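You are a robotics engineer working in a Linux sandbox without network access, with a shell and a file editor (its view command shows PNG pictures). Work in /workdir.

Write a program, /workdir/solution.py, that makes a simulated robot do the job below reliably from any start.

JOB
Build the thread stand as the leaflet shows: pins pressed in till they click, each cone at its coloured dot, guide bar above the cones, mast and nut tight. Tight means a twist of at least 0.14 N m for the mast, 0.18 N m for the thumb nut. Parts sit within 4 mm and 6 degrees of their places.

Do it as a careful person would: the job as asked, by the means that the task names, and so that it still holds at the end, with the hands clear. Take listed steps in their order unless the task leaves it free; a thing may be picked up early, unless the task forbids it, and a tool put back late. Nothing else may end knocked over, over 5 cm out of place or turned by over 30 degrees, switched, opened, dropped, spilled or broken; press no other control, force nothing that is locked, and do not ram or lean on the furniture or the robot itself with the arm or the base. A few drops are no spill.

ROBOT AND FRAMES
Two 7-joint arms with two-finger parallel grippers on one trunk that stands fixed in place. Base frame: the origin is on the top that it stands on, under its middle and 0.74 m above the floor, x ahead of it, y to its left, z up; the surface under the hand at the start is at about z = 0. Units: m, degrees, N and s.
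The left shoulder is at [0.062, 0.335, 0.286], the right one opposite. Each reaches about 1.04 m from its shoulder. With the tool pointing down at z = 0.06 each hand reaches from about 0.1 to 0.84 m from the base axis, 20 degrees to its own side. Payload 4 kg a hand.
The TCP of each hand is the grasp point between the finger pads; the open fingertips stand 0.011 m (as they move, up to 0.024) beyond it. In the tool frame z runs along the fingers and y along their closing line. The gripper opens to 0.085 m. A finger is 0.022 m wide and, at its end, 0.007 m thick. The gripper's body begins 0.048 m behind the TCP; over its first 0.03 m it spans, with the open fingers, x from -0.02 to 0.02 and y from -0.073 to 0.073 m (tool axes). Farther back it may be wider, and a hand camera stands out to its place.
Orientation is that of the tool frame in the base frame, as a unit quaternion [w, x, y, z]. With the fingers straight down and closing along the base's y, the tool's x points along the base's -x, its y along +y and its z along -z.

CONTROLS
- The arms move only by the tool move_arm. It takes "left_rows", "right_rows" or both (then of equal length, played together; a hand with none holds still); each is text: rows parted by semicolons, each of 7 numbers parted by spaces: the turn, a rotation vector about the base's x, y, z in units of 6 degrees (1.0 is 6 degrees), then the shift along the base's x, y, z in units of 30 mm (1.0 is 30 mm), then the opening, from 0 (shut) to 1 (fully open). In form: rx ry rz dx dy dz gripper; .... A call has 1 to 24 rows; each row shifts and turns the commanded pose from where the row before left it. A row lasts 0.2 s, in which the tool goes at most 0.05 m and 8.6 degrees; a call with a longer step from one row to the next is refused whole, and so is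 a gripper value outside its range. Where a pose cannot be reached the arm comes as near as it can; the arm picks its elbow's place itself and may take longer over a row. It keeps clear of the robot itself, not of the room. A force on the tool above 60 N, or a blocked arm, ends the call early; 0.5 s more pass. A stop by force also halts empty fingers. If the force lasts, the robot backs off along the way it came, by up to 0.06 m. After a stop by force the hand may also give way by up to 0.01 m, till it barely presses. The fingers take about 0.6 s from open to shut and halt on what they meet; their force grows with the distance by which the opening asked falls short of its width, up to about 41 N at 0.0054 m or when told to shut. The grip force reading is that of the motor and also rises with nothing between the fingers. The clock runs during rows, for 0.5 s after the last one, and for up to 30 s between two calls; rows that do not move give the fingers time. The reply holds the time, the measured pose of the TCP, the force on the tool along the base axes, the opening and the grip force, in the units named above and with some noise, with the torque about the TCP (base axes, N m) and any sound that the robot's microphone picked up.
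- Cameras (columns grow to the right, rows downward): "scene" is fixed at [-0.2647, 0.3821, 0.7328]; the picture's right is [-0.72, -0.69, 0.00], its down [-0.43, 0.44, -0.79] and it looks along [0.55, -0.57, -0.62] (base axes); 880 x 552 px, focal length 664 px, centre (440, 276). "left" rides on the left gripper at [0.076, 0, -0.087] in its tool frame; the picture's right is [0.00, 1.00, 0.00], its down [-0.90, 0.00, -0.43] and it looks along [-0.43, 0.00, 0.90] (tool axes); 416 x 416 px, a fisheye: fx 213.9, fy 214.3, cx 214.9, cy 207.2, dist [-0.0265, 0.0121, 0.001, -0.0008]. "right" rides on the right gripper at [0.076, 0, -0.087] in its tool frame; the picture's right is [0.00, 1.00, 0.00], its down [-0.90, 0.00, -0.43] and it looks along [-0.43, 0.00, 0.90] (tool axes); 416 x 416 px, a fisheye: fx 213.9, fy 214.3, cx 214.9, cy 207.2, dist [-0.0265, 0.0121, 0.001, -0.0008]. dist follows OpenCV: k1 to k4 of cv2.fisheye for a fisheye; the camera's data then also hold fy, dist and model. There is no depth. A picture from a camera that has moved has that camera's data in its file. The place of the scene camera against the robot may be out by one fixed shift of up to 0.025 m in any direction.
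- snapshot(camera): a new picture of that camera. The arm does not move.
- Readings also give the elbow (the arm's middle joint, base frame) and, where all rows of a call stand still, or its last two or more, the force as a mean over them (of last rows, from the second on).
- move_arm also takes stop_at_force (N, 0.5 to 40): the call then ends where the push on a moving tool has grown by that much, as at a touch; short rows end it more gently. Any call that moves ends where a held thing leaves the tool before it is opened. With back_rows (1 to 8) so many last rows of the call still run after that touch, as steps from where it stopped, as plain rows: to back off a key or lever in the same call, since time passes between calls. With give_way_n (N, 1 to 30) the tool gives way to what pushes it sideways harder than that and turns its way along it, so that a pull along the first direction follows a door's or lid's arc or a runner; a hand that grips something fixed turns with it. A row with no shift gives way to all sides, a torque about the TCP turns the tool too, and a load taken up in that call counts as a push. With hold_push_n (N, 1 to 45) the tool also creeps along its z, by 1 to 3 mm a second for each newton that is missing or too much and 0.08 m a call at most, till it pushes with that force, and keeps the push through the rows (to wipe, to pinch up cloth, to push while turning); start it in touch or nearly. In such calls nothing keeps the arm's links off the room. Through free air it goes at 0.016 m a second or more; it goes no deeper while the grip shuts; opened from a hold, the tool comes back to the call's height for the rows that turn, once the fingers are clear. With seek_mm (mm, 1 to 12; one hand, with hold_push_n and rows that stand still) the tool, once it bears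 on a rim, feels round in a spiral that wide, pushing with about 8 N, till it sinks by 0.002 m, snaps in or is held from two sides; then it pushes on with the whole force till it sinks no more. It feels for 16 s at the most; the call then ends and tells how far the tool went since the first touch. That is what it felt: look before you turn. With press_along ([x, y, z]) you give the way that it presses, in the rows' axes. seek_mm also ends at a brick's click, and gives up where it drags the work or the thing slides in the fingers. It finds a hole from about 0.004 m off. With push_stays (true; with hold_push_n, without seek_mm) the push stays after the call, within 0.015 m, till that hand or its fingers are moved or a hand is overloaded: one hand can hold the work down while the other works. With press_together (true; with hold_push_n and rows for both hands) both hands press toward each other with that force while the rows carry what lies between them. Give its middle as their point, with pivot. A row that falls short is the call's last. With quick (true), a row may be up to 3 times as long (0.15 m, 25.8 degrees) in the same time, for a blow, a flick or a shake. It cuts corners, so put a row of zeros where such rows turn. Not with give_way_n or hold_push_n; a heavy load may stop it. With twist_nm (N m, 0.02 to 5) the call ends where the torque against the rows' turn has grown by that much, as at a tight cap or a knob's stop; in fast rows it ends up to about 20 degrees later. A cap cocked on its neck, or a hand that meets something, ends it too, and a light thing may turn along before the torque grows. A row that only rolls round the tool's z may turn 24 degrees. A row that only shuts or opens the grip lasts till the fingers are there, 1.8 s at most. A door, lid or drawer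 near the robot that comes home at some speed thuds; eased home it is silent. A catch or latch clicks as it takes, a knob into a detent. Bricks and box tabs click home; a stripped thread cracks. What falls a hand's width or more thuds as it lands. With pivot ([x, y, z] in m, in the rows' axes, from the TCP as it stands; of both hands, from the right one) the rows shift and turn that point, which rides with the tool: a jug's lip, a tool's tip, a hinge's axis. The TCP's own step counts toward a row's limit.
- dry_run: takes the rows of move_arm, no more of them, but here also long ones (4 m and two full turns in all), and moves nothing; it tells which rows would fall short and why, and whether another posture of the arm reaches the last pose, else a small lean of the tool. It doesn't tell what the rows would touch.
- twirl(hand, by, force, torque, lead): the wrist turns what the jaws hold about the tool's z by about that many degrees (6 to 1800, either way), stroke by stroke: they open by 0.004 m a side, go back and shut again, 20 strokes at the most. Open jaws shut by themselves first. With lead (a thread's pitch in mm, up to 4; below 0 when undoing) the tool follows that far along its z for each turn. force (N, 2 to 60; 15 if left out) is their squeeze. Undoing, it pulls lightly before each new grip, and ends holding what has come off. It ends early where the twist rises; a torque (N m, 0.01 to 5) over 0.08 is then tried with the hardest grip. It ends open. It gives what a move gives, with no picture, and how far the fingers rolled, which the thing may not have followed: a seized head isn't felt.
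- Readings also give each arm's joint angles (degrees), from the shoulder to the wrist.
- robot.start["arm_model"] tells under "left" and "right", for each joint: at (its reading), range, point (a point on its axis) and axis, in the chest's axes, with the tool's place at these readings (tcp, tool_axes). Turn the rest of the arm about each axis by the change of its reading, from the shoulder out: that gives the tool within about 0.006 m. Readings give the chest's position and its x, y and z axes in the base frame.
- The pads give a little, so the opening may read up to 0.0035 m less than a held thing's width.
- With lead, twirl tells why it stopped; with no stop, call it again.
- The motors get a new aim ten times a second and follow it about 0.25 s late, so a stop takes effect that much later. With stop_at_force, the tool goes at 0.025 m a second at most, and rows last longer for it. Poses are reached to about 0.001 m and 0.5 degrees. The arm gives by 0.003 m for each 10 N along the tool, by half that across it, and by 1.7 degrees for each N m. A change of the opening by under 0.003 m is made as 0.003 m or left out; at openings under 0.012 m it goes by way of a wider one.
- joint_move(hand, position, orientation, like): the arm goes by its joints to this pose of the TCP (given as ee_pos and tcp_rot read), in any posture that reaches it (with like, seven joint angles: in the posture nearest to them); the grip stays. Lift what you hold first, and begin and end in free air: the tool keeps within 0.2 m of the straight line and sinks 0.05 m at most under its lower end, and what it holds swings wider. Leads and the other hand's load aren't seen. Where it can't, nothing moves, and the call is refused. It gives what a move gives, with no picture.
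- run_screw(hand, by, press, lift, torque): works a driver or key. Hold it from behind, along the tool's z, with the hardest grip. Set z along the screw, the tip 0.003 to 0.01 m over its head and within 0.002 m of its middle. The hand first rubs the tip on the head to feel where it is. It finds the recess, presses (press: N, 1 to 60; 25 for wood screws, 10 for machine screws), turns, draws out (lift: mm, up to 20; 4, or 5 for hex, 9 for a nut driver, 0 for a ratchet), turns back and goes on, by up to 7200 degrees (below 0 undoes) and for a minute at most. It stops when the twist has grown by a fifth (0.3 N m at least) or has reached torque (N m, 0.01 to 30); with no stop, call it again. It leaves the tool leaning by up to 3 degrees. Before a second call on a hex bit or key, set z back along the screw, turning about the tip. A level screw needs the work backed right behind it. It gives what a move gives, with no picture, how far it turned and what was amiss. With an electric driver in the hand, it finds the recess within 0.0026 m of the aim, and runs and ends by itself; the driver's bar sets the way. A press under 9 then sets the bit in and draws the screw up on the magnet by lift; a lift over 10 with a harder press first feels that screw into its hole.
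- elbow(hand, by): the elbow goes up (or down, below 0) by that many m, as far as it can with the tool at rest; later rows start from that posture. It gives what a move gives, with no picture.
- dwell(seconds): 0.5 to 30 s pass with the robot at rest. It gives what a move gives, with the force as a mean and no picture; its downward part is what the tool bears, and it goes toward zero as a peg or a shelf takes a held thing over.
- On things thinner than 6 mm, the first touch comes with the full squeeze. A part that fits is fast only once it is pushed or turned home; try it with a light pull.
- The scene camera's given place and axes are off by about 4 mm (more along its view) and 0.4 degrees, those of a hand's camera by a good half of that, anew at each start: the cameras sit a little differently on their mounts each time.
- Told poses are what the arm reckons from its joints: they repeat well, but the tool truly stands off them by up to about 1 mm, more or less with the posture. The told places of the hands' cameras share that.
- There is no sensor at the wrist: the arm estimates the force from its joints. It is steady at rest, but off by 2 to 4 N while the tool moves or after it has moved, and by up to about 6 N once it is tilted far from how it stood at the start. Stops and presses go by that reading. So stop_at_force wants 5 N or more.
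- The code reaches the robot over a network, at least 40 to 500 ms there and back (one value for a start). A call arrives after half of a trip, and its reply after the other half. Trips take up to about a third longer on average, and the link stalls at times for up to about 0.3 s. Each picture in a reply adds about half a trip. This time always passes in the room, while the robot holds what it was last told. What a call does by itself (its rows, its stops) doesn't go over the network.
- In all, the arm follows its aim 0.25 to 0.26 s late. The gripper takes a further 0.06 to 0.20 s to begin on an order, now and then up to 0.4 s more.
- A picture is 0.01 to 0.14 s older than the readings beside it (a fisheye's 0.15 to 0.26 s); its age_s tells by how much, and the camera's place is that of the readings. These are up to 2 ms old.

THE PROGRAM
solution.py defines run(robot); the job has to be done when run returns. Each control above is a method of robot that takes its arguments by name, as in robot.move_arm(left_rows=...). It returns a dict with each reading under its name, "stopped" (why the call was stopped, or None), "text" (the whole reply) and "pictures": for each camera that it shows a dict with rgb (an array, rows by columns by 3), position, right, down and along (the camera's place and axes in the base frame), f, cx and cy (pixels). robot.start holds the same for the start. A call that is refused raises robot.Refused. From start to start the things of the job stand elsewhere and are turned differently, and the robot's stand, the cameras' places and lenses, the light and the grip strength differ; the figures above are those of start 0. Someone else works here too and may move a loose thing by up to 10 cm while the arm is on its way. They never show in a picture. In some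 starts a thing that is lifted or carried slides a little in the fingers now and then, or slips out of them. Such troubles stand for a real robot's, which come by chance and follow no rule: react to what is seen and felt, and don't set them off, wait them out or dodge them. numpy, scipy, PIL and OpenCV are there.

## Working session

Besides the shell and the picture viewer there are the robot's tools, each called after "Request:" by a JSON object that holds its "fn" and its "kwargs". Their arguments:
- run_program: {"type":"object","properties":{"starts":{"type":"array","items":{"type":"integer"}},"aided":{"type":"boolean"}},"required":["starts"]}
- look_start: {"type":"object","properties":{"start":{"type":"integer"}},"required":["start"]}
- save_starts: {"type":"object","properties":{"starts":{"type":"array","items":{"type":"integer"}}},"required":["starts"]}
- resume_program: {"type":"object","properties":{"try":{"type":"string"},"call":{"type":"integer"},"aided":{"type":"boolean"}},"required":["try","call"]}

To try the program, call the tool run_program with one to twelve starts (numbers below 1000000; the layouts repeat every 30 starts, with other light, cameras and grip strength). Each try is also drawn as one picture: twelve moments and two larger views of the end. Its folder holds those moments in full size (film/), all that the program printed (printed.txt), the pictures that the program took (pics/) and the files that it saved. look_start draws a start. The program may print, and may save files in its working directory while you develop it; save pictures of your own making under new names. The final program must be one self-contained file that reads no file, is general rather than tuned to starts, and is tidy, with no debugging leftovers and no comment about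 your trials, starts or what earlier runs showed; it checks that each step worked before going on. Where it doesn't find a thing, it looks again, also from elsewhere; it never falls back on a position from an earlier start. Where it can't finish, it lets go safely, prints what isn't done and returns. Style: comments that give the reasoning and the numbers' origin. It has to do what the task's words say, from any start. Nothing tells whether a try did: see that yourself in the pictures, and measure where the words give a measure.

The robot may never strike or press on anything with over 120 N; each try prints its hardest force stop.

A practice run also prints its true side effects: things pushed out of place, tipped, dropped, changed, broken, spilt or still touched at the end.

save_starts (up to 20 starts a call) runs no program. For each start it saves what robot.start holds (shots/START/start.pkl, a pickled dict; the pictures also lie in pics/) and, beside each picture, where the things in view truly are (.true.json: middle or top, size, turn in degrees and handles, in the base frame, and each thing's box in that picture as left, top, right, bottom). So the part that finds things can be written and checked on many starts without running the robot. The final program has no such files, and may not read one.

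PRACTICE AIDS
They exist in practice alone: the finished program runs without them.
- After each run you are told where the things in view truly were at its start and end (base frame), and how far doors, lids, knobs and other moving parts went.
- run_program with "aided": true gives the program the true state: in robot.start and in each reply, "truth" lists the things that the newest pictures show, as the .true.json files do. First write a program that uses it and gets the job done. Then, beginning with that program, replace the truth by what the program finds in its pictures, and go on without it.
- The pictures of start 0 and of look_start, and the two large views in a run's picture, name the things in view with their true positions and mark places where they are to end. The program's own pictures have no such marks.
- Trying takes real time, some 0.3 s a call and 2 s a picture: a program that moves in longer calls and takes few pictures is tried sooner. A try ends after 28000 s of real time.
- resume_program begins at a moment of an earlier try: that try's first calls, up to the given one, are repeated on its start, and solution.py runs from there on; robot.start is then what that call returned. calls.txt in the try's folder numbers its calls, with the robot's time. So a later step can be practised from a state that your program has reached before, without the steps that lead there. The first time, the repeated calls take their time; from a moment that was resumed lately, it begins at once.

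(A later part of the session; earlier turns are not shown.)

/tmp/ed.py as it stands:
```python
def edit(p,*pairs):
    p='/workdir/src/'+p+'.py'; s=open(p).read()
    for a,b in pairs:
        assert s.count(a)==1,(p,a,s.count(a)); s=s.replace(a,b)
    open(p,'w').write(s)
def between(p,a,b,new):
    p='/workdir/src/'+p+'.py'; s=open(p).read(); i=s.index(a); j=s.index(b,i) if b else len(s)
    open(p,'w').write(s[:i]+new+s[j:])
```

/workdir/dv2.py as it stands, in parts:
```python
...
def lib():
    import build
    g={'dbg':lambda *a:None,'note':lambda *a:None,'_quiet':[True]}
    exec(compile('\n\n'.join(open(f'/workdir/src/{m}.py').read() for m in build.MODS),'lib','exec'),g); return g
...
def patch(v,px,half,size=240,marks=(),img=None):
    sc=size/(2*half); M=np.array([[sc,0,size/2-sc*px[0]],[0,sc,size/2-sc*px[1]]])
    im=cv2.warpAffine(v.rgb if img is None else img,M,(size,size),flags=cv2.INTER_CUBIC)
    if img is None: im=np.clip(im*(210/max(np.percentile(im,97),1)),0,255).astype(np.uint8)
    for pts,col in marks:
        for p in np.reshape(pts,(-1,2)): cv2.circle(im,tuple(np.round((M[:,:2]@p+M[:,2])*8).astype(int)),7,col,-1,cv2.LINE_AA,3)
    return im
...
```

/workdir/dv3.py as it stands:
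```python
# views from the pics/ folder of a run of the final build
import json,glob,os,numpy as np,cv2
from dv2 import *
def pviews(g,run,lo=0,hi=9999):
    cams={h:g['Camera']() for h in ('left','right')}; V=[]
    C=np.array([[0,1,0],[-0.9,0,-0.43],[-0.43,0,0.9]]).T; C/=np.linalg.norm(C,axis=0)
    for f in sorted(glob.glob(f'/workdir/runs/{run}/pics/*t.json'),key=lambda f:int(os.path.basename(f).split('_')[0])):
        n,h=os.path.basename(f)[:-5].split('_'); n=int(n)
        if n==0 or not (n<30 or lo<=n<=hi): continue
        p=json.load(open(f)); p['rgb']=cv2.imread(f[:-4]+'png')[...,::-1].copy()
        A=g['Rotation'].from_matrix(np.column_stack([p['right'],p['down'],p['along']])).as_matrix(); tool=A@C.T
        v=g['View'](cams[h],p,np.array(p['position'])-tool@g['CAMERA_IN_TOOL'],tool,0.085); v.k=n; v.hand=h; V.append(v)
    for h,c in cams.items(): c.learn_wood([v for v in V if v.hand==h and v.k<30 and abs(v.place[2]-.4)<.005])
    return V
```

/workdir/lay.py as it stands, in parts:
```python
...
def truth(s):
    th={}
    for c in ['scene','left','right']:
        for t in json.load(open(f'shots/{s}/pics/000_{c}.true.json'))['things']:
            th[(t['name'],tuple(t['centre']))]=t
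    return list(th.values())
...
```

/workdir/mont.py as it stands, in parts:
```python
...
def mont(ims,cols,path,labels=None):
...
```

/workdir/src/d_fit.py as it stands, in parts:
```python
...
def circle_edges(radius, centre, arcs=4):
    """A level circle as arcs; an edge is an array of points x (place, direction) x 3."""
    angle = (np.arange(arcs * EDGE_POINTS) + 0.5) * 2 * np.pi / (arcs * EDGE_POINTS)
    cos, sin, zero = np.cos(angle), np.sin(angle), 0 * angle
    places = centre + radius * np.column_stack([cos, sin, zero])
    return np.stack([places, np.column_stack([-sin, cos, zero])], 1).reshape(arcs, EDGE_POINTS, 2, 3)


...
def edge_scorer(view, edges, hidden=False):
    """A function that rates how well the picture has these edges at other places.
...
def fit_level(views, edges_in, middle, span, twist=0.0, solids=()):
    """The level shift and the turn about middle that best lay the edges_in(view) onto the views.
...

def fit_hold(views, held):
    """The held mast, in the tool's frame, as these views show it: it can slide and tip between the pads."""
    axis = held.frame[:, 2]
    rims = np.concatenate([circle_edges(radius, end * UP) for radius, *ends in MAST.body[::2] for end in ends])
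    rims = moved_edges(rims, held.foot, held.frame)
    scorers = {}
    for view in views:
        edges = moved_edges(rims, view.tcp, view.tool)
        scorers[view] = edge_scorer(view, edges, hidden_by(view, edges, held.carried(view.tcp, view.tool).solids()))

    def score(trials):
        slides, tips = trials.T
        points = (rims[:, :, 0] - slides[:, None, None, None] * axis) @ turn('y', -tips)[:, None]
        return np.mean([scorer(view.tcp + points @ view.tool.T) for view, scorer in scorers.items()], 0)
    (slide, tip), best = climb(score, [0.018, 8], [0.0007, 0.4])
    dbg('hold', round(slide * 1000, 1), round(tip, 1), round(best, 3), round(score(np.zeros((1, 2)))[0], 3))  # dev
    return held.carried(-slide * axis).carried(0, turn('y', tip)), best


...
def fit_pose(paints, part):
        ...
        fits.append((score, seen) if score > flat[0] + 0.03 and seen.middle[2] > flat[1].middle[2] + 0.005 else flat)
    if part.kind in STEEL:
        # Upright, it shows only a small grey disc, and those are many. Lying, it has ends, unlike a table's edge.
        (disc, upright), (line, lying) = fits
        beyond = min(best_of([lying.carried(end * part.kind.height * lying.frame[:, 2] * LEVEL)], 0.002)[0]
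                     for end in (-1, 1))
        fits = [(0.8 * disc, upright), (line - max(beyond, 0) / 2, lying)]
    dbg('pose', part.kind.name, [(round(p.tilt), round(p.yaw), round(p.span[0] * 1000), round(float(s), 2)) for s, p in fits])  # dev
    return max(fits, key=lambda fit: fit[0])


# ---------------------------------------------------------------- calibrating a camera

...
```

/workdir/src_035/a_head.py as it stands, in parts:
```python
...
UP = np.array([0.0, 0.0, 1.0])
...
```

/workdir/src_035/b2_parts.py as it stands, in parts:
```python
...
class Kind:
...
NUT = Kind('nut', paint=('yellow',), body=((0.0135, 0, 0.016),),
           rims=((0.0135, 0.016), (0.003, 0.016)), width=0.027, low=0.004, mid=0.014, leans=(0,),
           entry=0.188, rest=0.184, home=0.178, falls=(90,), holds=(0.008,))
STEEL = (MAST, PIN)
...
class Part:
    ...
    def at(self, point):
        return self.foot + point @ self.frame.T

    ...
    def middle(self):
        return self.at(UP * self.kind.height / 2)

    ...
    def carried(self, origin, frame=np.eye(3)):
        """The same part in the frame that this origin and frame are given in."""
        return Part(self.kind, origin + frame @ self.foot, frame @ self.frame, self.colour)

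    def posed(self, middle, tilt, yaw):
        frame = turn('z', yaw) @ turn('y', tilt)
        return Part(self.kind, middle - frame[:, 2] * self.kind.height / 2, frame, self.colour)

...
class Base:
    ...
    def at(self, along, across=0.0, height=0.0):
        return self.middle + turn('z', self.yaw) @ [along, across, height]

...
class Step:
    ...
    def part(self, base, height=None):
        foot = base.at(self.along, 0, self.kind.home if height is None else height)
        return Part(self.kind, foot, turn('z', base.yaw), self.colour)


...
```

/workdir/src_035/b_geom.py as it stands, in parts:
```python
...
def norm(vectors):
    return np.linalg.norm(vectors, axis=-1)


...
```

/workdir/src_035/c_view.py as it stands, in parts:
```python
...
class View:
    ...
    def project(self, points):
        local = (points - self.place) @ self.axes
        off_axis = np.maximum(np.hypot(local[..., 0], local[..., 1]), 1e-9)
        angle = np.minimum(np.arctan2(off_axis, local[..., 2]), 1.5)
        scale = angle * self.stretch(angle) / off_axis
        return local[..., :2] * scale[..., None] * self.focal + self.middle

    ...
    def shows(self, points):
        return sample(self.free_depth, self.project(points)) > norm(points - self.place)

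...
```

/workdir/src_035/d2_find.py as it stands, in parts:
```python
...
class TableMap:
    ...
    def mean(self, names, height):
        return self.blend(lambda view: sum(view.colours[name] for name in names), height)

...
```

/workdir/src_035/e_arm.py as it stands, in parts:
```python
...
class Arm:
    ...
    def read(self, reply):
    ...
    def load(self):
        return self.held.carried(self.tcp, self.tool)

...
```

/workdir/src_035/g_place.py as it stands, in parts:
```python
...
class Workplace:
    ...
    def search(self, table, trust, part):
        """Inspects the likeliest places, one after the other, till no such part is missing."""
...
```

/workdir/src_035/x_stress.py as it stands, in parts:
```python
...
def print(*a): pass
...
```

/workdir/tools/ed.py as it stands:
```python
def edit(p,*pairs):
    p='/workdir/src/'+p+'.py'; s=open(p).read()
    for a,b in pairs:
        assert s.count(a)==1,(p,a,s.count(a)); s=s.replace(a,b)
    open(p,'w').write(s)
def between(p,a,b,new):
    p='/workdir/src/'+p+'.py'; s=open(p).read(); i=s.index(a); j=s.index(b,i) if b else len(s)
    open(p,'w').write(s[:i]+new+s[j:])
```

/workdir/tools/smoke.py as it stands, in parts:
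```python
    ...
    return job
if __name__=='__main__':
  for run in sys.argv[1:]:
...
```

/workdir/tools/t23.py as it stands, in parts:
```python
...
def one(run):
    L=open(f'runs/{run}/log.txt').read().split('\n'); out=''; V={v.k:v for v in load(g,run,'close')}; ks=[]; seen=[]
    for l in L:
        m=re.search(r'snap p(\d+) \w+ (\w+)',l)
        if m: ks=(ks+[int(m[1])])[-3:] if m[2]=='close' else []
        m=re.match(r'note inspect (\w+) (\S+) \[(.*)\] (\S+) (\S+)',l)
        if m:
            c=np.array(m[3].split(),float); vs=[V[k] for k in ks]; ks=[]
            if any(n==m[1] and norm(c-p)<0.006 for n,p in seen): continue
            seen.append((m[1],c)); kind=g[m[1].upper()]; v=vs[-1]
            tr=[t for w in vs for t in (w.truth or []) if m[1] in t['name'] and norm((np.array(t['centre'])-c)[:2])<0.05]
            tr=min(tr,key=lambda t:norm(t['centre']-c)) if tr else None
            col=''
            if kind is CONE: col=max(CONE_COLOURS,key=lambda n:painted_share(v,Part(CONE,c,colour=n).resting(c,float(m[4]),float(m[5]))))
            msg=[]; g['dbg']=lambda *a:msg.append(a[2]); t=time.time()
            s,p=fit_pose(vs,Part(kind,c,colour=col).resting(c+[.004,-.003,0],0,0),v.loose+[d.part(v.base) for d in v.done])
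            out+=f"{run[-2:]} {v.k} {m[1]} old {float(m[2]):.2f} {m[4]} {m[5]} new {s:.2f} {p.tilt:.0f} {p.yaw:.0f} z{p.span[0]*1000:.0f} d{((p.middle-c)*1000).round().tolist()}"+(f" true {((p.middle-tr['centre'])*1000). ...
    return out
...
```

View /workdir/v/a.png

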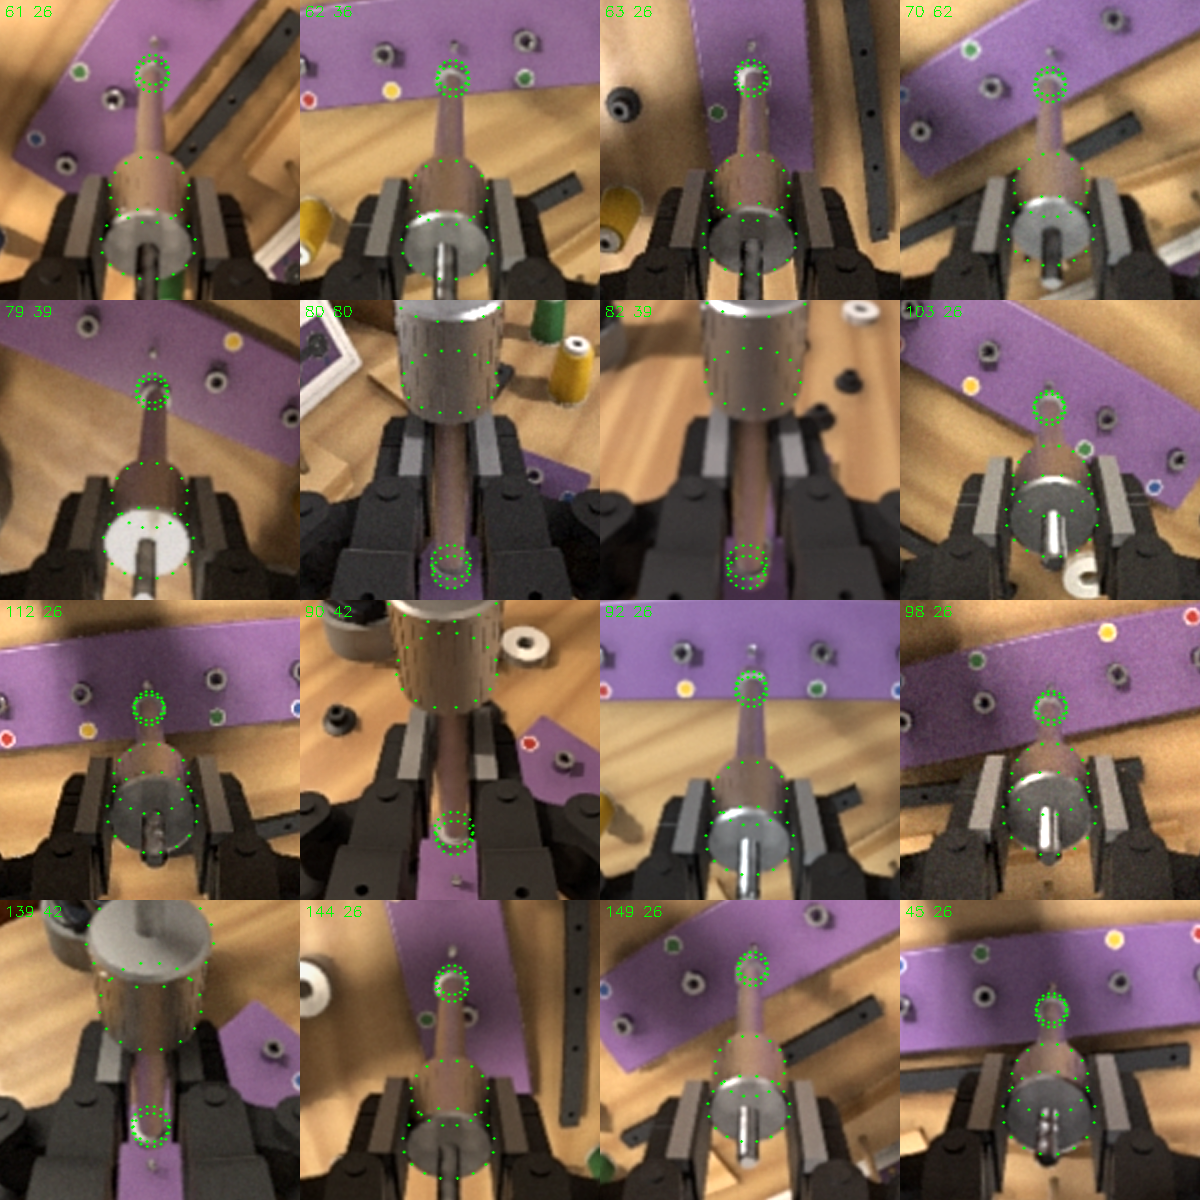

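```bash
cd /workdir && cat runs/0{17,18,19,20,21,22,24,25,30,34,35}_*/printed.txt | sed -E 's/ at socket [0-9]//; s/^(red|green|blue|yellow) //' | cut -c1-70 | sort | uniq -c | sort -rn | head -40; grep -H "^nut" runs/0{17,18,19,20,21,22,24,25,30,34,35}_*/printed.txt | cut -c1-120 | uniq -c
```

```text
     37 The thread stand is built.
     31 cone: the part slipped out of the fingers
     27 cap: the part slipped out of the fingers
     20 seat: the part slipped out of the fingers
     18 seat: the seat is no longer where it was
     18 pin: the part slipped out of the fingers
     15 mast: the part slipped out of the fingers
     15 mast: the fingers did not close on the mast
     10 cap: no hand gets at the cap
      9 bar: the bar is no longer where it was
      8 seat: no loose seat is in view
      8 nut: the part slipped out of the fingers
      8 nut: the fingers did not close on the nut
      8 cap: the left arm finds no clear way
      7 nut: the bar is no longer where it was
      7 mast: no hand gets at the mast
      6 seat: it does not go on
      6 nut: the bar is not above the cones
      6 mast: no arm can take the mast to its place
      6 cone: the left arm finds no clear way
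      6 cap: it does not go on
      6 bar: the part slipped out of the fingers
      6 bar: the fingers did not close on the bar
      6 FAILED the nut failed 5 times
      5 pin: the left arm finds no clear way
      5 pin: faked
      5 mast: the left arm finds no clear way
      5 bar: no loose bar is in view
      5 bar: no hand gets at the bar
      4 nut: no hand gets at the nut
      4 cone: the right arm finds no clear way
      4 bar: it is not on its place
      4 FAILED the mast failed 6 times
      4 FAILED the bar failed 6 times
      3 mast: faked
      3 cone: the right arm cannot swing there: it found no way there; nothing
      3 cone: no hand gets at the cone
      3 bar: the left arm finds no clear way
      3 bar: no arm can take the bar to its place
      3 FAILED the cap failed 6 times
      1 runs/020_start68/printed.txt:nut: the part slipped out of the fingers
      1 runs/021_start78/printed.txt:nut: the part slipped out of the fingers
      4 runs/021_start78/printed.txt:nut: the fingers did not close on the nut
      1 runs/021_start79/printed.txt:nut: the part slipped out of the fingers
      4 runs/021_start79/printed.txt:nut: the bar is no longer where it was
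      1 runs/021_start80/printed.txt:nut: the part slipped out of the fingers
      4 runs/021_start80/printed.txt:nut: the fingers did not close on the nut
      1 runs/021_start82/printed.txt:nut: the part slipped out of the fingers
      1 runs/021_start82/printed.txt:nut: it does not go on
      3 runs/021_start82/printed.txt:nut: the bar is no longer where it was
      1 runs/024_start87/printed.txt:nut: the part slipped out of the fingers
      4 runs/024_start87/printed.txt:nut: the bar is not above the cones
      1 runs/024_start90/printed.txt:nut: the part slipped out of the fingers
      4 runs/024_start90/printed.txt:nut: no hand gets at the nut
      1 runs/024_start93/printed.txt:nut: the part slipped out of the fingers
      2 runs/034_start115/printed.txt:nut: the bar is not above the conescat: 'runs/022_*/printed.txt': No such file or directory
grep: runs/022_*/printed.txt: No such file or directory
```

```bash
cd /workdir && cat > /tmp/n1.py <<'E'
import sys; sys.path.insert(0,'/workdir')
from dv3 import *
g=lib(); ims=[];lab=[]; keep=[]
for run in '020_start68 021_start78 021_start79 021_start80 021_start82 024_start87 024_start90 024_start93'.split():
    log=open(f'runs/{run}/log.txt').read()
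    m=re.search(r'inspect nut (\S+) \[([^\]]*)\] (\S+) (\S+)',log)
    V=load(g,run,'^close nut')
    print(run,len(V),m and m.groups(), open(f'runs/{run}/printed.txt').read().splitlines()[-1][:60])
    if not m: continue
    mid=np.array(m[2].split(),float)
    for v in V[:3]:
        ims.append(patch(v,v.project(mid),0.028*214/np.linalg.norm(v.place-mid),220)); lab.append(f'{run[9:]} {v.k}')
        if v.truth and v is V[0]: print([t for t in (v.truth['things'] if isinstance(v.truth,dict) else v.truth) if 'nut' in t['name']])
mont(ims,6,'v/a.png',lab)
E
python3 /tmp/n1.py
```

```text
020_start68 3 ('0.6465988', '0.2977 0.1032 0.008 ', '0', '0') nut: the part slipped out of the fingers
[]
021_start78 18 ('0.3291736', ' 0.1802 -0.4438  0.0135', '90', '54') FAILED the nut failed 5 times
[]
021_start79 3 ('0.73993', '0.4007 0.0624 0.008 ', '0', '0') FAILED the nut failed 5 times
[]
021_start80 30 ('0.2644627', ' 0.318  -0.4016  0.008 ', '0', '0') FAILED the nut failed 5 times
[]
021_start82 3 ('0.76339394', '0.4124 0.0782 0.008 ', '0', '0') FAILED the nut failed 5 times
[]
024_start87 3 ('0.7312483', '0.378  0.1631 0.008 ', '0', '0') FAILED the nut failed 5 times
024_start90 12 ('0.5283769', '0.4658 0.046  0.0135', '90', '40') FAILED the nut failed 5 times
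024_start93 3 ('0.63363343', '0.4982 0.0022 0.008 ', '0', '0') The thread stand is built.
```

View /workdir/v/a.png

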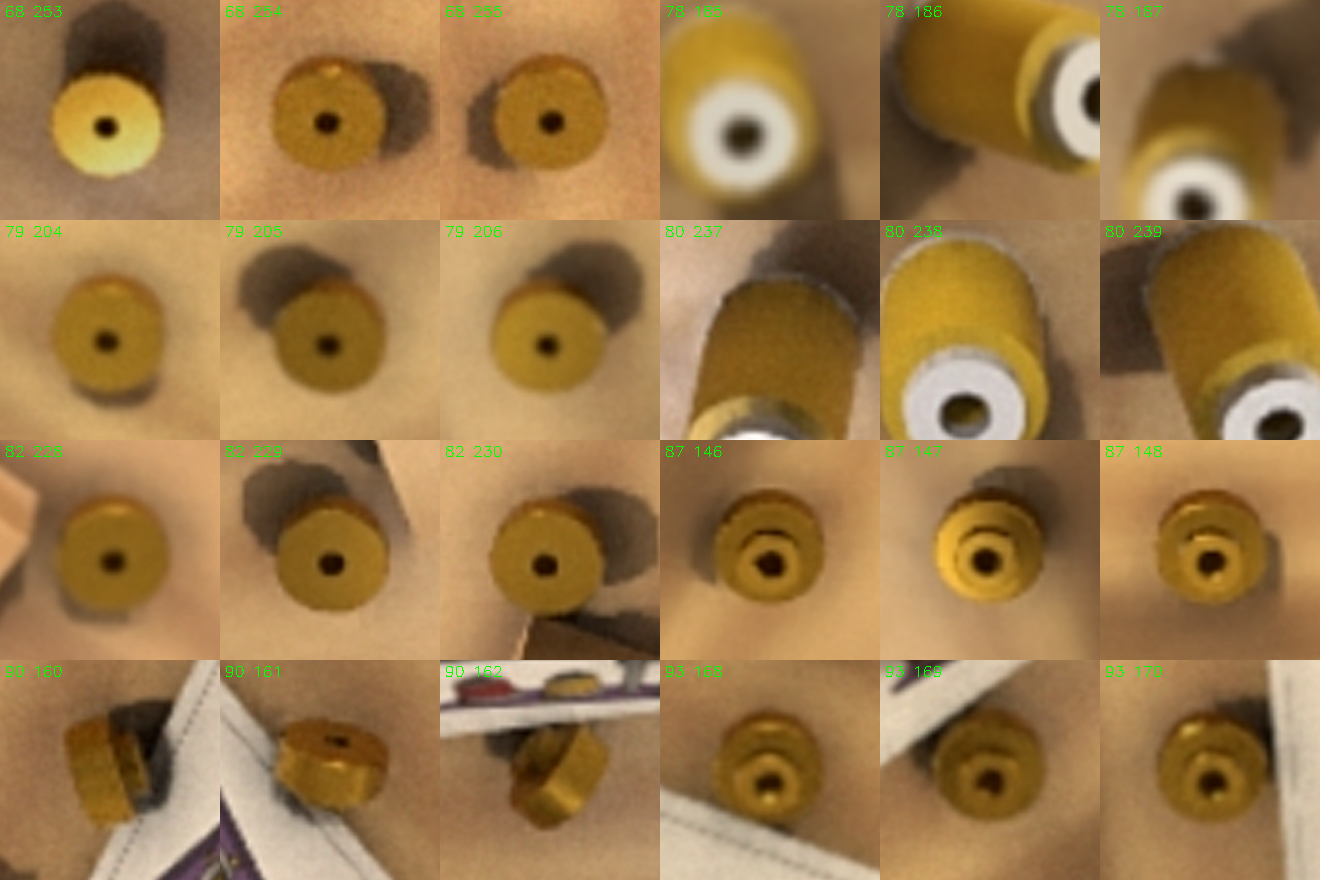

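```bash
cd /workdir && cat > /tmp/n2.py <<'E'
import sys; sys.path.insert(0,'/workdir')
from dv3 import *
g=lib(); UP=g['UP']; D={}
for run,mid,lab in (('020_start68',(.2977,.1032),0),('021_start79',(.4007,.0624),0),('021_start82',(.4124,.0782),0),('024_start87',(.378,.1631),180),('024_start93',(.4982,.0022),180),('024_start90',(.4658,.046),90)):
    V=load(g,run,'^close nut')
    for i in range(0,len(V)-2,3):
        D[run,i]=dict(mid=mid,tilt=lab,leaflet=V[0].leaflet,views=[(dv.rec('runs/'+run,v.k)['pic'],v.tcp,v.tool,v.width,v.camera.mount,v.camera.wood) for v in V[i:i+3]])
    V=V[:3]
    if lab==90: continue
    for name,r,z in (('hole',.003,.016),('boss',.007,.016),('disc top',.0135,.009 if lab else .016)):
        e=g['circle_edges'](r,np.array([*mid,z])); u=g['circle_edges'](1,0)[:,:,0]; S=[g['edge_scorer'](v,e) for v in V]
        f=lambda t:np.mean([s(e[:,:,0]+t[:,None,None,:3]+u*t[:,3,None,None,None]) for s in S],0)
        b,s=g['climb'](f,[.002,.002,.004,.001],[.0005,.0005,.001,.0005]); print(run,lab,name,((b+[0,0,z,r])*1000).round(1),round(s,2))
pickle.dump(D,open('/tmp/nuts.pkl','wb'))
E
python3 /tmp/n2.py; grep -n "NUT" src/[a-g]*.py | cut -c1-190; sed -n 95,200p src/d2_find.py
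```

```text
020_start68 0 hole [-0.7 -0.3 16.3  2.9] 0.63
020_start68 0 boss [ 2.1 -0.3 15.8  5.6] 0.29
020_start68 0 disc top [-0.9 -0.4 15.3 13.8] 0.42
021_start79 0 hole [-0.6 -0.2 16.1  2.7] 0.47
021_start79 0 boss [ 1.7 -1.3 15.3  5.6] 0.22
021_start79 0 disc top [-1.1 -0.4 12.7 14.9] 0.36
021_start82 0 hole [-0.4 -0.4 16.   2.9] 0.5
021_start82 0 boss [ 2.1  1.1 19.4  5.6] 0.21
021_start82 0 disc top [-0.8 -0.1 14.3 14.2] 0.35
024_start87 180 hole [-0.3  0.3 15.2  3.4] 0.59
024_start87 180 boss [-0.8  0.3 11.1  5.6] 0.43
024_start87 180 disc top [-1.3  0.2  8.2 14.7] 0.36
024_start93 180 hole [ 0.2 -0.1 15.   3.2] 0.46
024_start93 180 boss [ 0.3  0.6 11.1  5.6] 0.34
024_start93 180 disc top [ 2.3  0.9  6.4 14.9] 0.38
src/b2_parts.py:62:NUT = Kind('nut', paint=('yellow',), body=((0.0135, 0, 0.016),),
src/d2_find.py:231:    take_best(NUT, ring_share(brass, 0.004, 0.011) * (1 - ring_share(brass, 0.019, 0.025)) ** 3
src/g_place.py:202:                      Step(BAR), Step(NUT)]
    rough = best_turned(rate, np.arange(0, 180, 4.0))[2]
    return best_turned(rate, rough + np.arange(-2.5, 2.6, 0.5))


def find_base(views):
    """The base, with its dots on the side that DOT_SIDE names; None if it is not in the views."""
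    score, middle, yaw = find_oblong(TableMap(views).mean(('purple', 'blue'), BASE_TOP), BASE_HALF, 0.016)
    dbg('base', score, middle, yaw)  # dev
    if score < 0.45:
        return None

    def dot_score(base):
        dots = [base.at(along, DOT_SIDE, BASE_TOP) for along in SOCKETS]
        return sum(fit_level([view], lambda _: dot_edges(view, dot), dot, 0.005)[2] for view in views for dot in dots)
    return max((Base(middle, wrap(yaw + half_turn)) for half_turn in (0, 180)), key=dot_score)


def read_dots(views, base):
    """The colour of each socket's dot: the order of the four colours that fits the close views best."""
    tints = []
    for along in SOCKETS:
        centre = base.at(along, DOT_SIDE, BASE_TOP)
        points = circle_edges(0.002, centre)[:, :, 0].reshape(-1, 3)
        logs = np.median([np.log((sample(view.rgb, view.project(points)).mean(0) + 1) / view.camera.wood)
                          for view in views if view.shows(points).all()], 0)
        tints.append(logs[::2] - logs[1])
    return min(itertools.permutations(CONE_COLOURS), key=lambda order: sum(
        norm(tint - COLOURS[name][1:]) ** 2 for tint, name in zip(tints, order)))


def find_leaflet(table):
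    """Middle and yaw of the leaflet's lower edge: paper beyond it, wood before it and at its ends.

    The purple view from above, in its lower right corner, tells it from mats and other tables.
    """
    paper = 1 - table.mean(('wood', 'yellow'), 0.0)
    white, purple = table.mean(('white', 'grey'), 0.0), table.mean(('purple', 'blue'), 0.0)

    def rate(share_of):
        def band(image, near, far, right, left):
            return share_of(image, lambda u, v: (u > near) & (u < far) & (v > right) & (v < left), 0.25)
        half = LEAFLET_HALF
        ends = band(paper, 0, 0.016, half + 0.004, half + 0.03) + band(paper, 0, 0.016, -half - 0.03, -half - 0.004)
        return (band(paper, 0.002, 0.02, -half, half) * (1 - band(paper, -0.016, -0.002, -half, half)) * (1 - ends / 4)
                * np.minimum(1, 2 * band(white, 0.002, 0.04, 0, half))
                * np.minimum(1, 4 * band(purple, 0.01, 0.06, -0.19, -0.03)))
    rough = best_turned(rate, np.arange(-20, 21, 2.0))[2]
    score, middle, yaw = best_turned(rate, rough + np.arange(-1.5, 1.6, 0.5))
    dbg('leaflet', score, middle, yaw)  # dev
    return (middle, yaw) if score > 0.3 else None


def peaks(scores, count, least, apart=0.025):
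    """Up to count places with a score of at least least, no nearer to each other than apart."""
    scores, found = scores.copy(), []
    while len(found) < count and scores.max() >= least:
        found.append(MAP.reshape(-1, 3)[scores.argmax()].copy())
        dbg('   peak', float(scores.max()), found[-1][:2])  # dev
        scores[norm(MAP - found[-1]) < apart] = 0
    dbg('   next', float(scores.max()), MAP.reshape(-1, 3)[scores.argmax()][:2])  # dev
    return found


def score_at(scores, place):
    return scores[norm(MAP - place) < 0.004].max(initial=0)


def clear_of(solids, margin=0.008):
    """Where on the map none of the solids is near the table."""
    clear = np.ones(MAP.shape[:2], np.float32)
    for solid in solids:
        clear[solid.distance(MAP + 0.006 * UP) < margin] = 0
    return clear


def find_mast(table, trust):
    """Many things make a grey disc in one view: the best spots are tried against the mast's outline."""
    tops = table.steel_tops(MAST.width / 2, MAST_FOOT + MAST.rims[0][1], MAST_FOOT) * trust
    best = (0.15, [])
    for place in peaks(tops, 12, 0.2):
        mast = Part(MAST, place + MAST_FOOT * UP)
        top = mast.at(UP * MAST.rims[0][1])
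        views = sorted((view for view in table.views if view.shows(top[None])[0]),
                       key=lambda view: norm(view.place - top) * (1.5 if view.camera.poor else 1))[:4]
        if len(views) > 1:
            shift, _, outline = fit_level(views, lambda view: part_edges(view, mast), top, 0.008, 0, mast.solids())
            ring = circle_edges(0.008, top + shift)[:, :, 0]
            grey = np.mean([np.clip(sample(view.tint, view.project(ring)).mean() / 0.1, 0, 1) for view in views])
            score = outline * grey * score_at(tops, place)
            dbg('   mast', score, outline, grey, place)  # dev
            if score > best[0]:
                best = (score, [mast.carried(shift)])
    return best[1]


def find_pins(table, trust, count):
    """The pins that stand in their block: the best row of four holes is found, then the pins in it."""
    tops = table.steel_tops(PIN.width / 2, PIN_FOOT + PIN.height, BLOCK_TOP) * trust
    holes = (np.arange(4) - 1.5) * PIN_SPACING
    near = np.sqrt(cv2.dilate(tops * (tops > 0.15), np.ones((3, 3), np.uint8)))
    _, middle, yaw = best_turned(lambda share_of: share_of(
        near, lambda u, v: np.hypot(abs(u[..., None] - holes).min(-1), v) < 0.0015, 0.08), np.arange(0, 180, 2.0))
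    row = np.min([norm(MAP - middle - hole * turn('z', yaw)[:, 0]) for hole in holes], 0) < 0.006
    dbg('pin row', middle, yaw)  # dev
    return [Part(PIN, place + PIN_FOOT * UP) for place in peaks(tops * row, count, 0.15)]
```

```bash
cd /workdir && cat > /tmp/n3.py <<'E'
import sys; sys.path.insert(0,'/workdir')
from dv3 import *
g=lib(); UP=g['UP']; D=pickle.load(open('/tmp/nuts.pkl','rb'))
def views(d):
    V=[]
    for p,t,o,w,m,wd in d['views']:
        c=g['Camera'](); c.mount=m; c.wood=wd; V.append(g['View'](c,p,t,o,w))
    return V
if __name__=='__main__':
  ims=[];lab=[]
  for (run,i),d in D.items():
    V=views(d); top=np.array([*d['mid'],.016])
    if d['tilt']!=90:
        top=top+g['fit_level'](V,lambda v:g['circle_edges'](.003,top),top,.003)[0]
        print(run,d['tilt'],[round(float(g['fit_level'](V,lambda v:g['circle_edges'](r,top),top,.0001)[2]),2) for r in np.arange(.004,.0111,.0005)])
    if run[9:]=='87' or run[9:]=='90' and i<6:
        for v in V:
            mid=top*[1,1,.6]
            ims.append(patch(v,v.project(mid),0.022*214/np.linalg.norm(v.place-mid),400,[(v.project(g['circle_edges'](r,top*[1,1,z/16],2)[:,:,0]),(0,255,0)) for r,z in ((.008,16),(.0135,10),(.0135,0))] if d['tilt']==180 else [])); lab.append(run[9:])
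  mont(ims,3,'v/a.png',lab)
E
python3 /tmp/n3.py
```

```text
020_start68 0 [0.51, 0.41, 0.31, 0.22, 0.17, 0.14, 0.13, 0.12, 0.11, 0.11, 0.11, 0.11, 0.11, 0.14, 0.18]
021_start79 0 [0.39, 0.33, 0.27, 0.2, 0.15, 0.11, 0.09, 0.08, 0.08, 0.07, 0.07, 0.08, 0.1, 0.13, 0.17]
021_start82 0 [0.42, 0.34, 0.26, 0.18, 0.14, 0.11, 0.09, 0.08, 0.07, 0.07, 0.07, 0.07, 0.09, 0.12, 0.15]
024_start87 180 [0.56, 0.49, 0.4, 0.27, 0.16, 0.23, 0.29, 0.32, 0.32, 0.29, 0.24, 0.22, 0.25, 0.27, 0.28]
024_start93 180 [0.42, 0.36, 0.29, 0.21, 0.15, 0.18, 0.23, 0.26, 0.26, 0.25, 0.22, 0.18, 0.22, 0.25, 0.27]
```

View /workdir/v/a.png

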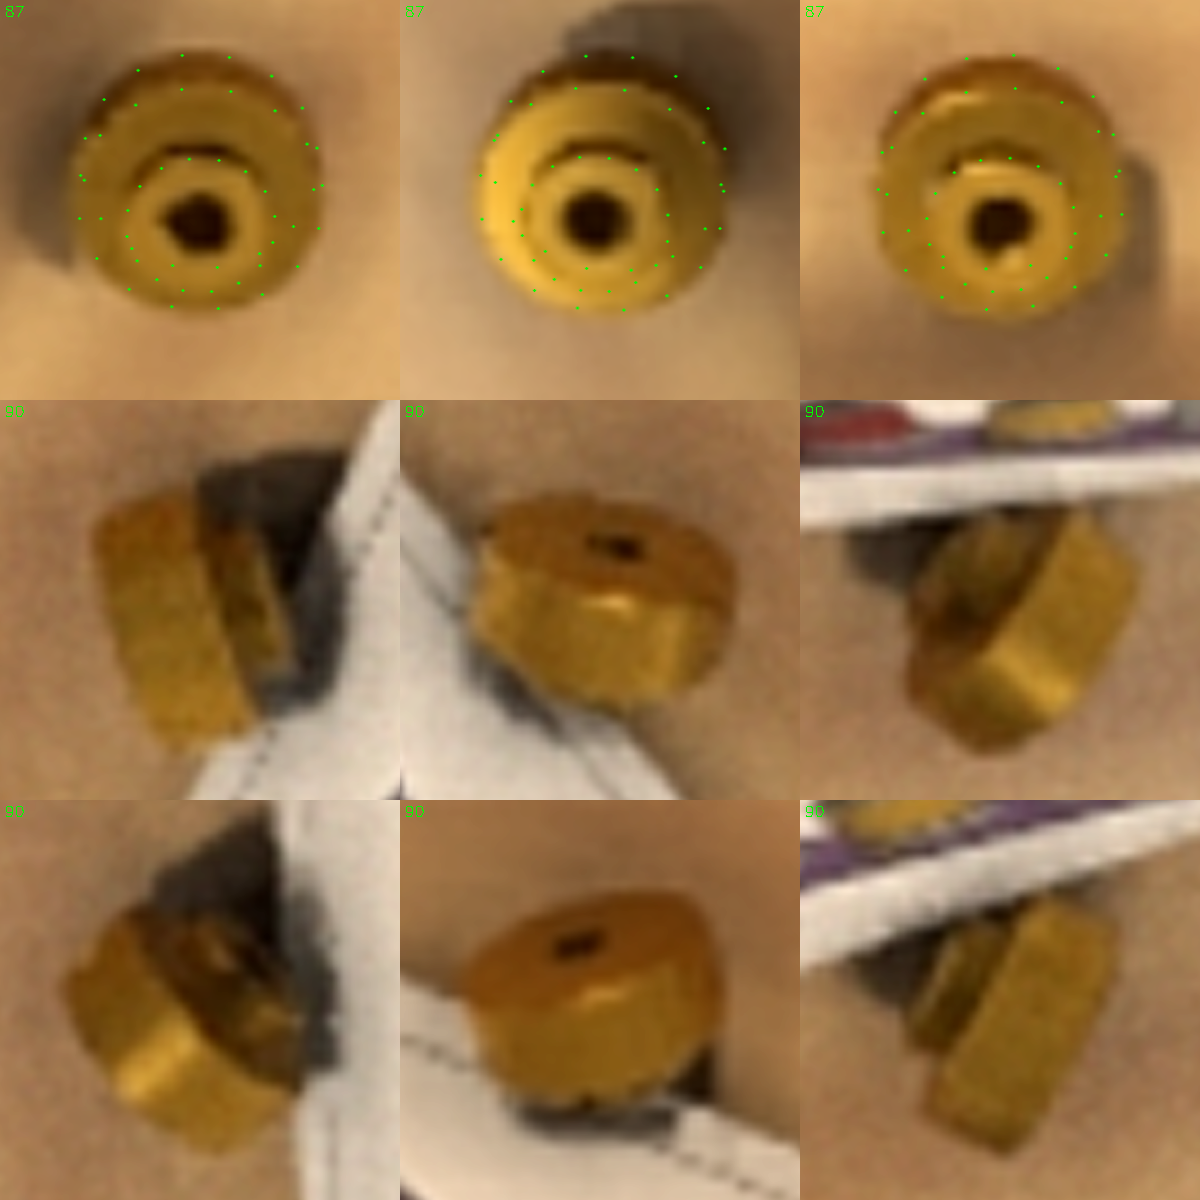

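```bash
cd /workdir && python3 - <<'E'
import sys; sys.path.insert(0,'/tmp')
from ed import *
edit('b2_parts',("NUT = Kind('nut', paint=('yellow',), body=((0.0135, 0, 0.016),),","NUT = Kind('nut', paint=('yellow',), body=((0.008, 0, 0.005), (0.0135, 0.005, 0.016)),"),
 ("home=0.178, falls=(90,), holds=(0.008,))","home=0.178, falls=(90, 180), holds=(0.006,))"))
edit('d_fit',('''

def fit_hold(views, held):''','''

def fit_flat_nut(views, nut):
    """Either way up the nut has nearly the same outline, but only upside down the rim of its boss shows."""
    top = nut.middle + UP * NUT.height / 2
    shift = fit_level(views, lambda _: circle_edges(NUT.rims[1][0], top), top, 0.003)[0]
    rim = circle_edges(NUT.body[0][0], top + shift)
    score = np.mean([edge_scorer(view, rim)(rim[:, :, 0]) for view in views])
    dbg('note boss', score)  # dev
    return nut.posed(nut.middle + shift, 180 if score > 0.18 else 0, 0)      # plain brass scores 0.1, the rim 0.3


def fit_hold(views, held):'''),
('''    return max(fits, key=lambda fit: fit[0])


# ---------------------------------------------------------------- calibrating''','''    score, seen = max(fits, key=lambda fit: fit[0])
    return score, fit_flat_nut(list(paints), seen) if part.kind is NUT and abs(seen.tilt - 90) > 45 else seen


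# ---------------------------------------------------------------- calibrating'''))
E
grep -h "^slide" runs/030_start149/log.txt runs/020_start70/log.txt runs/021_start79/log.txt runs/030_start141/log.txt | head -12; grep -A14 "snap p062" runs/020_start70/log.txt | grep -v "^  #" ; grep -A22 "snap p026" runs/030_start149/log.txt | grep -v "^  #"
cat > /tmp/n4.py <<'E'
import sys; sys.path.insert(0,'/tmp')
from n3 import *
g['dbg']=lambda *a:print('   ',*a)
for (run,i),d in D.items():
    V=views(d); p=g['Part'](g['NUT'],np.array([*d['mid'],0]))
    print(run,i,d['tilt']); s,seen=g['fit_pose']({v:g['paint_beside'](v,p,[],d['leaflet']) for v in V},p); print('  ->',round(s,2),seen.middle.round(4),round(seen.tilt),round(seen.yaw))
E
python3 /tmp/n4.py
cat > /tmp/h3.py <<'E'
import sys; sys.path.insert(0,'/workdir')
from dv3 import *
g=lib(); UP=g['UP']; D=pickle.load(open('/tmp/holds.pkl','rb')); S=[]
for d in D:
    if d['n']!=1 or d['views'][1][3]<.02 or abs(float(d['last'].split()[2])-20.2)>.6: continue
    cam=g['Camera'](); cam.mount=d['mount']; cam.wood=d['wood']; v=g['View'](cam,*d['views'][1]); S.append((v,g['Part'](g['MAST'],*d['held']).carried(v.tcp,v.tool)))
print(len(S))
for rs,zs in (((.007,.008,.009,.01),np.arange(-.004,.03,.002)),((.012,.0125,.013),np.arange(.118,.131,.001)),((.012,.0125,.013),np.arange(.145,.156,.001))):
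  print('z    ',' '.join(f'{z*1000:4.0f}' for z in zs))
  for r in rs:
    row=[]
    for z in zs:
        t=[]
        for v,p in S:
            e=g['moved_edges'](g['circle_edges'](r,z*UP),p.foot,p.frame); hid=g['hidden_by'](v,e,[g['rod'](p.at(UP*z),p.at(UP*(.15 if z<.14 else .172)),r if .1<z<.14 else .006 if z<.1 else .003)])
            t.append(g['edge_scorer'](v,e,hid)(e[:,:,0]))
        row.append(np.mean(t))
    print(f'{r*1000:5.1f}',' '.join(f'{x:4.2f}' for x in row))
E
python3 /tmp/h3.py
```

```text
slide 17.0014
slide 0.0003
slide 0.6839
slide 11.6043
slide -13.7997
slide 1.2003
slide -0.0981
slide -0.3997
slide -2.2202
slide 0.1002
base fit 0.4033 [0.     0.1766] 0.0
early 0.0417
touch mast [-3.88000e-02  3.28700e-01  4.18043e+01] [ 0.1 -0.7  0. ] False
base fit 0.3996 [ 0.    -0.175] -0.0624
early 0.0371
touch mast [-3.6854 -1.4001 37.4014] [-2.3 -1.6  1. ] False
touch mast [ 0.7202  0.3191 47.0086] [-0.4  0.5  0.1] False
slide 17.0014
020_start68 0 0
    pose nut [(0, 0, 0, 0.66), (90, -144, 0, 0.5), (180, 0, 0, 0.52)]
    note boss 0.11301576996559715
  -> 0.66 [0.297  0.1029 0.008 ] 0 0
021_start79 0 0
    pose nut [(0, 0, 0, 0.77), (90, -105, 0, 0.54), (180, 0, 0, 0.56)]
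    note boss 0.07692994685223041
  -> 0.77 [0.4    0.0622 0.008 ] 0 0
021_start82 0 0
    pose nut [(0, 0, 0, 0.79), (90, 156, 0, 0.53), (180, 0, 0, 0.6)]
    note boss 0.07055240980012555
  -> 0.79 [0.412  0.0779 0.008 ] 0 0
024_start87 0 180
    pose nut [(0, 0, 0, 0.61), (90, 52, 0, 0.46), (180, 0, 0, 0.81)]
    note boss 0.3189271722050721
  -> 0.81 [0.3777 0.1633 0.008 ] 180 0
024_start93 0 180
    pose nut [(0, 0, 0, 0.56), (90, 93, 0, 0.42), (180, 0, 0, 0.77)]
    note boss 0.26331459965180115
  -> 0.77 [0.4983 0.002  0.008 ] 180 0
024_start90 0 90
    pose nut [(0, 0, 0, 0.45), (90, -140, 0, 0.7), (180, 0, 8, 0.45)]
  -> 0.7 [0.4658 0.046  0.0135] 90 -140
024_start90 3 90
    pose nut [(0, 0, 0, 0.43), (90, -141, 0, 0.71), (180, 0, 8, 0.46)]
  -> 0.71 [0.4654 0.0464 0.0135] 90 -141
024_start90 6 90
    pose nut [(0, 0, 0, 0.45), (90, -137, 0, 0.69), (180, 0, 7, 0.45)]
  -> 0.69 [0.4654 0.0464 0.0135] 90 -137
024_start90 9 90
    pose nut [(0, 0, 0, 0.45), (90, -141, 0, 0.71), (180, 0, 7, 0.46)]
  -> 0.71 [0.4658 0.0462 0.0135] 90 -141
20
z       -4   -2    0    2    4    6    8   10   12   14   16   18   20   22   24   26   28
  7.0 0.27 0.27 0.28 0.30 0.31 0.33 0.33 0.31 0.27 0.26 0.27 0.29 0.31 0.32 0.32 0.31 0.29
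  8.0 0.26 0.26 0.27 0.27 0.28 0.30 0.31 0.32 0.32 0.31 0.29 0.28 0.28 0.29 0.30 0.30 0.29
  9.0 0.24 0.26 0.27 0.27 0.28 0.29 0.30 0.31 0.33 0.34 0.34 0.33 0.31 0.29 0.29 0.29 0.28
 10.0 0.22 0.23 0.24 0.26 0.27 0.27 0.28 0.28 0.29 0.29 0.30 0.31 0.31 0.30 0.28 0.26 0.26
z      118  119  120  121  122  123  124  125  126  127  128  129  130  131
 12.0 0.30 0.31 0.31 0.29 0.26 0.24 0.21 0.19 0.17 0.16 0.15 0.15 0.14 0.15
 12.5 0.26 0.28 0.30 0.31 0.30 0.28 0.26 0.22 0.19 0.17 0.16 0.14 0.13 0.12
 13.0 0.20 0.22 0.25 0.28 0.30 0.30 0.29 0.26 0.23 0.21 0.19 0.17 0.15 0.13
z      145  146  147  148  149  150  151  152  153  154  155  156
 12.0 0.14 0.18 0.24 0.32 0.38 0.39 0.34 0.31 0.28 0.22 0.20 0.21
 12.5 0.13 0.15 0.20 0.29 0.38 0.41 0.35 0.30 0.29 0.26 0.23 0.22
 13.0 0.13 0.15 0.19 0.26 0.33 0.36 0.34 0.30 0.28 0.29 0.27 0.24
```

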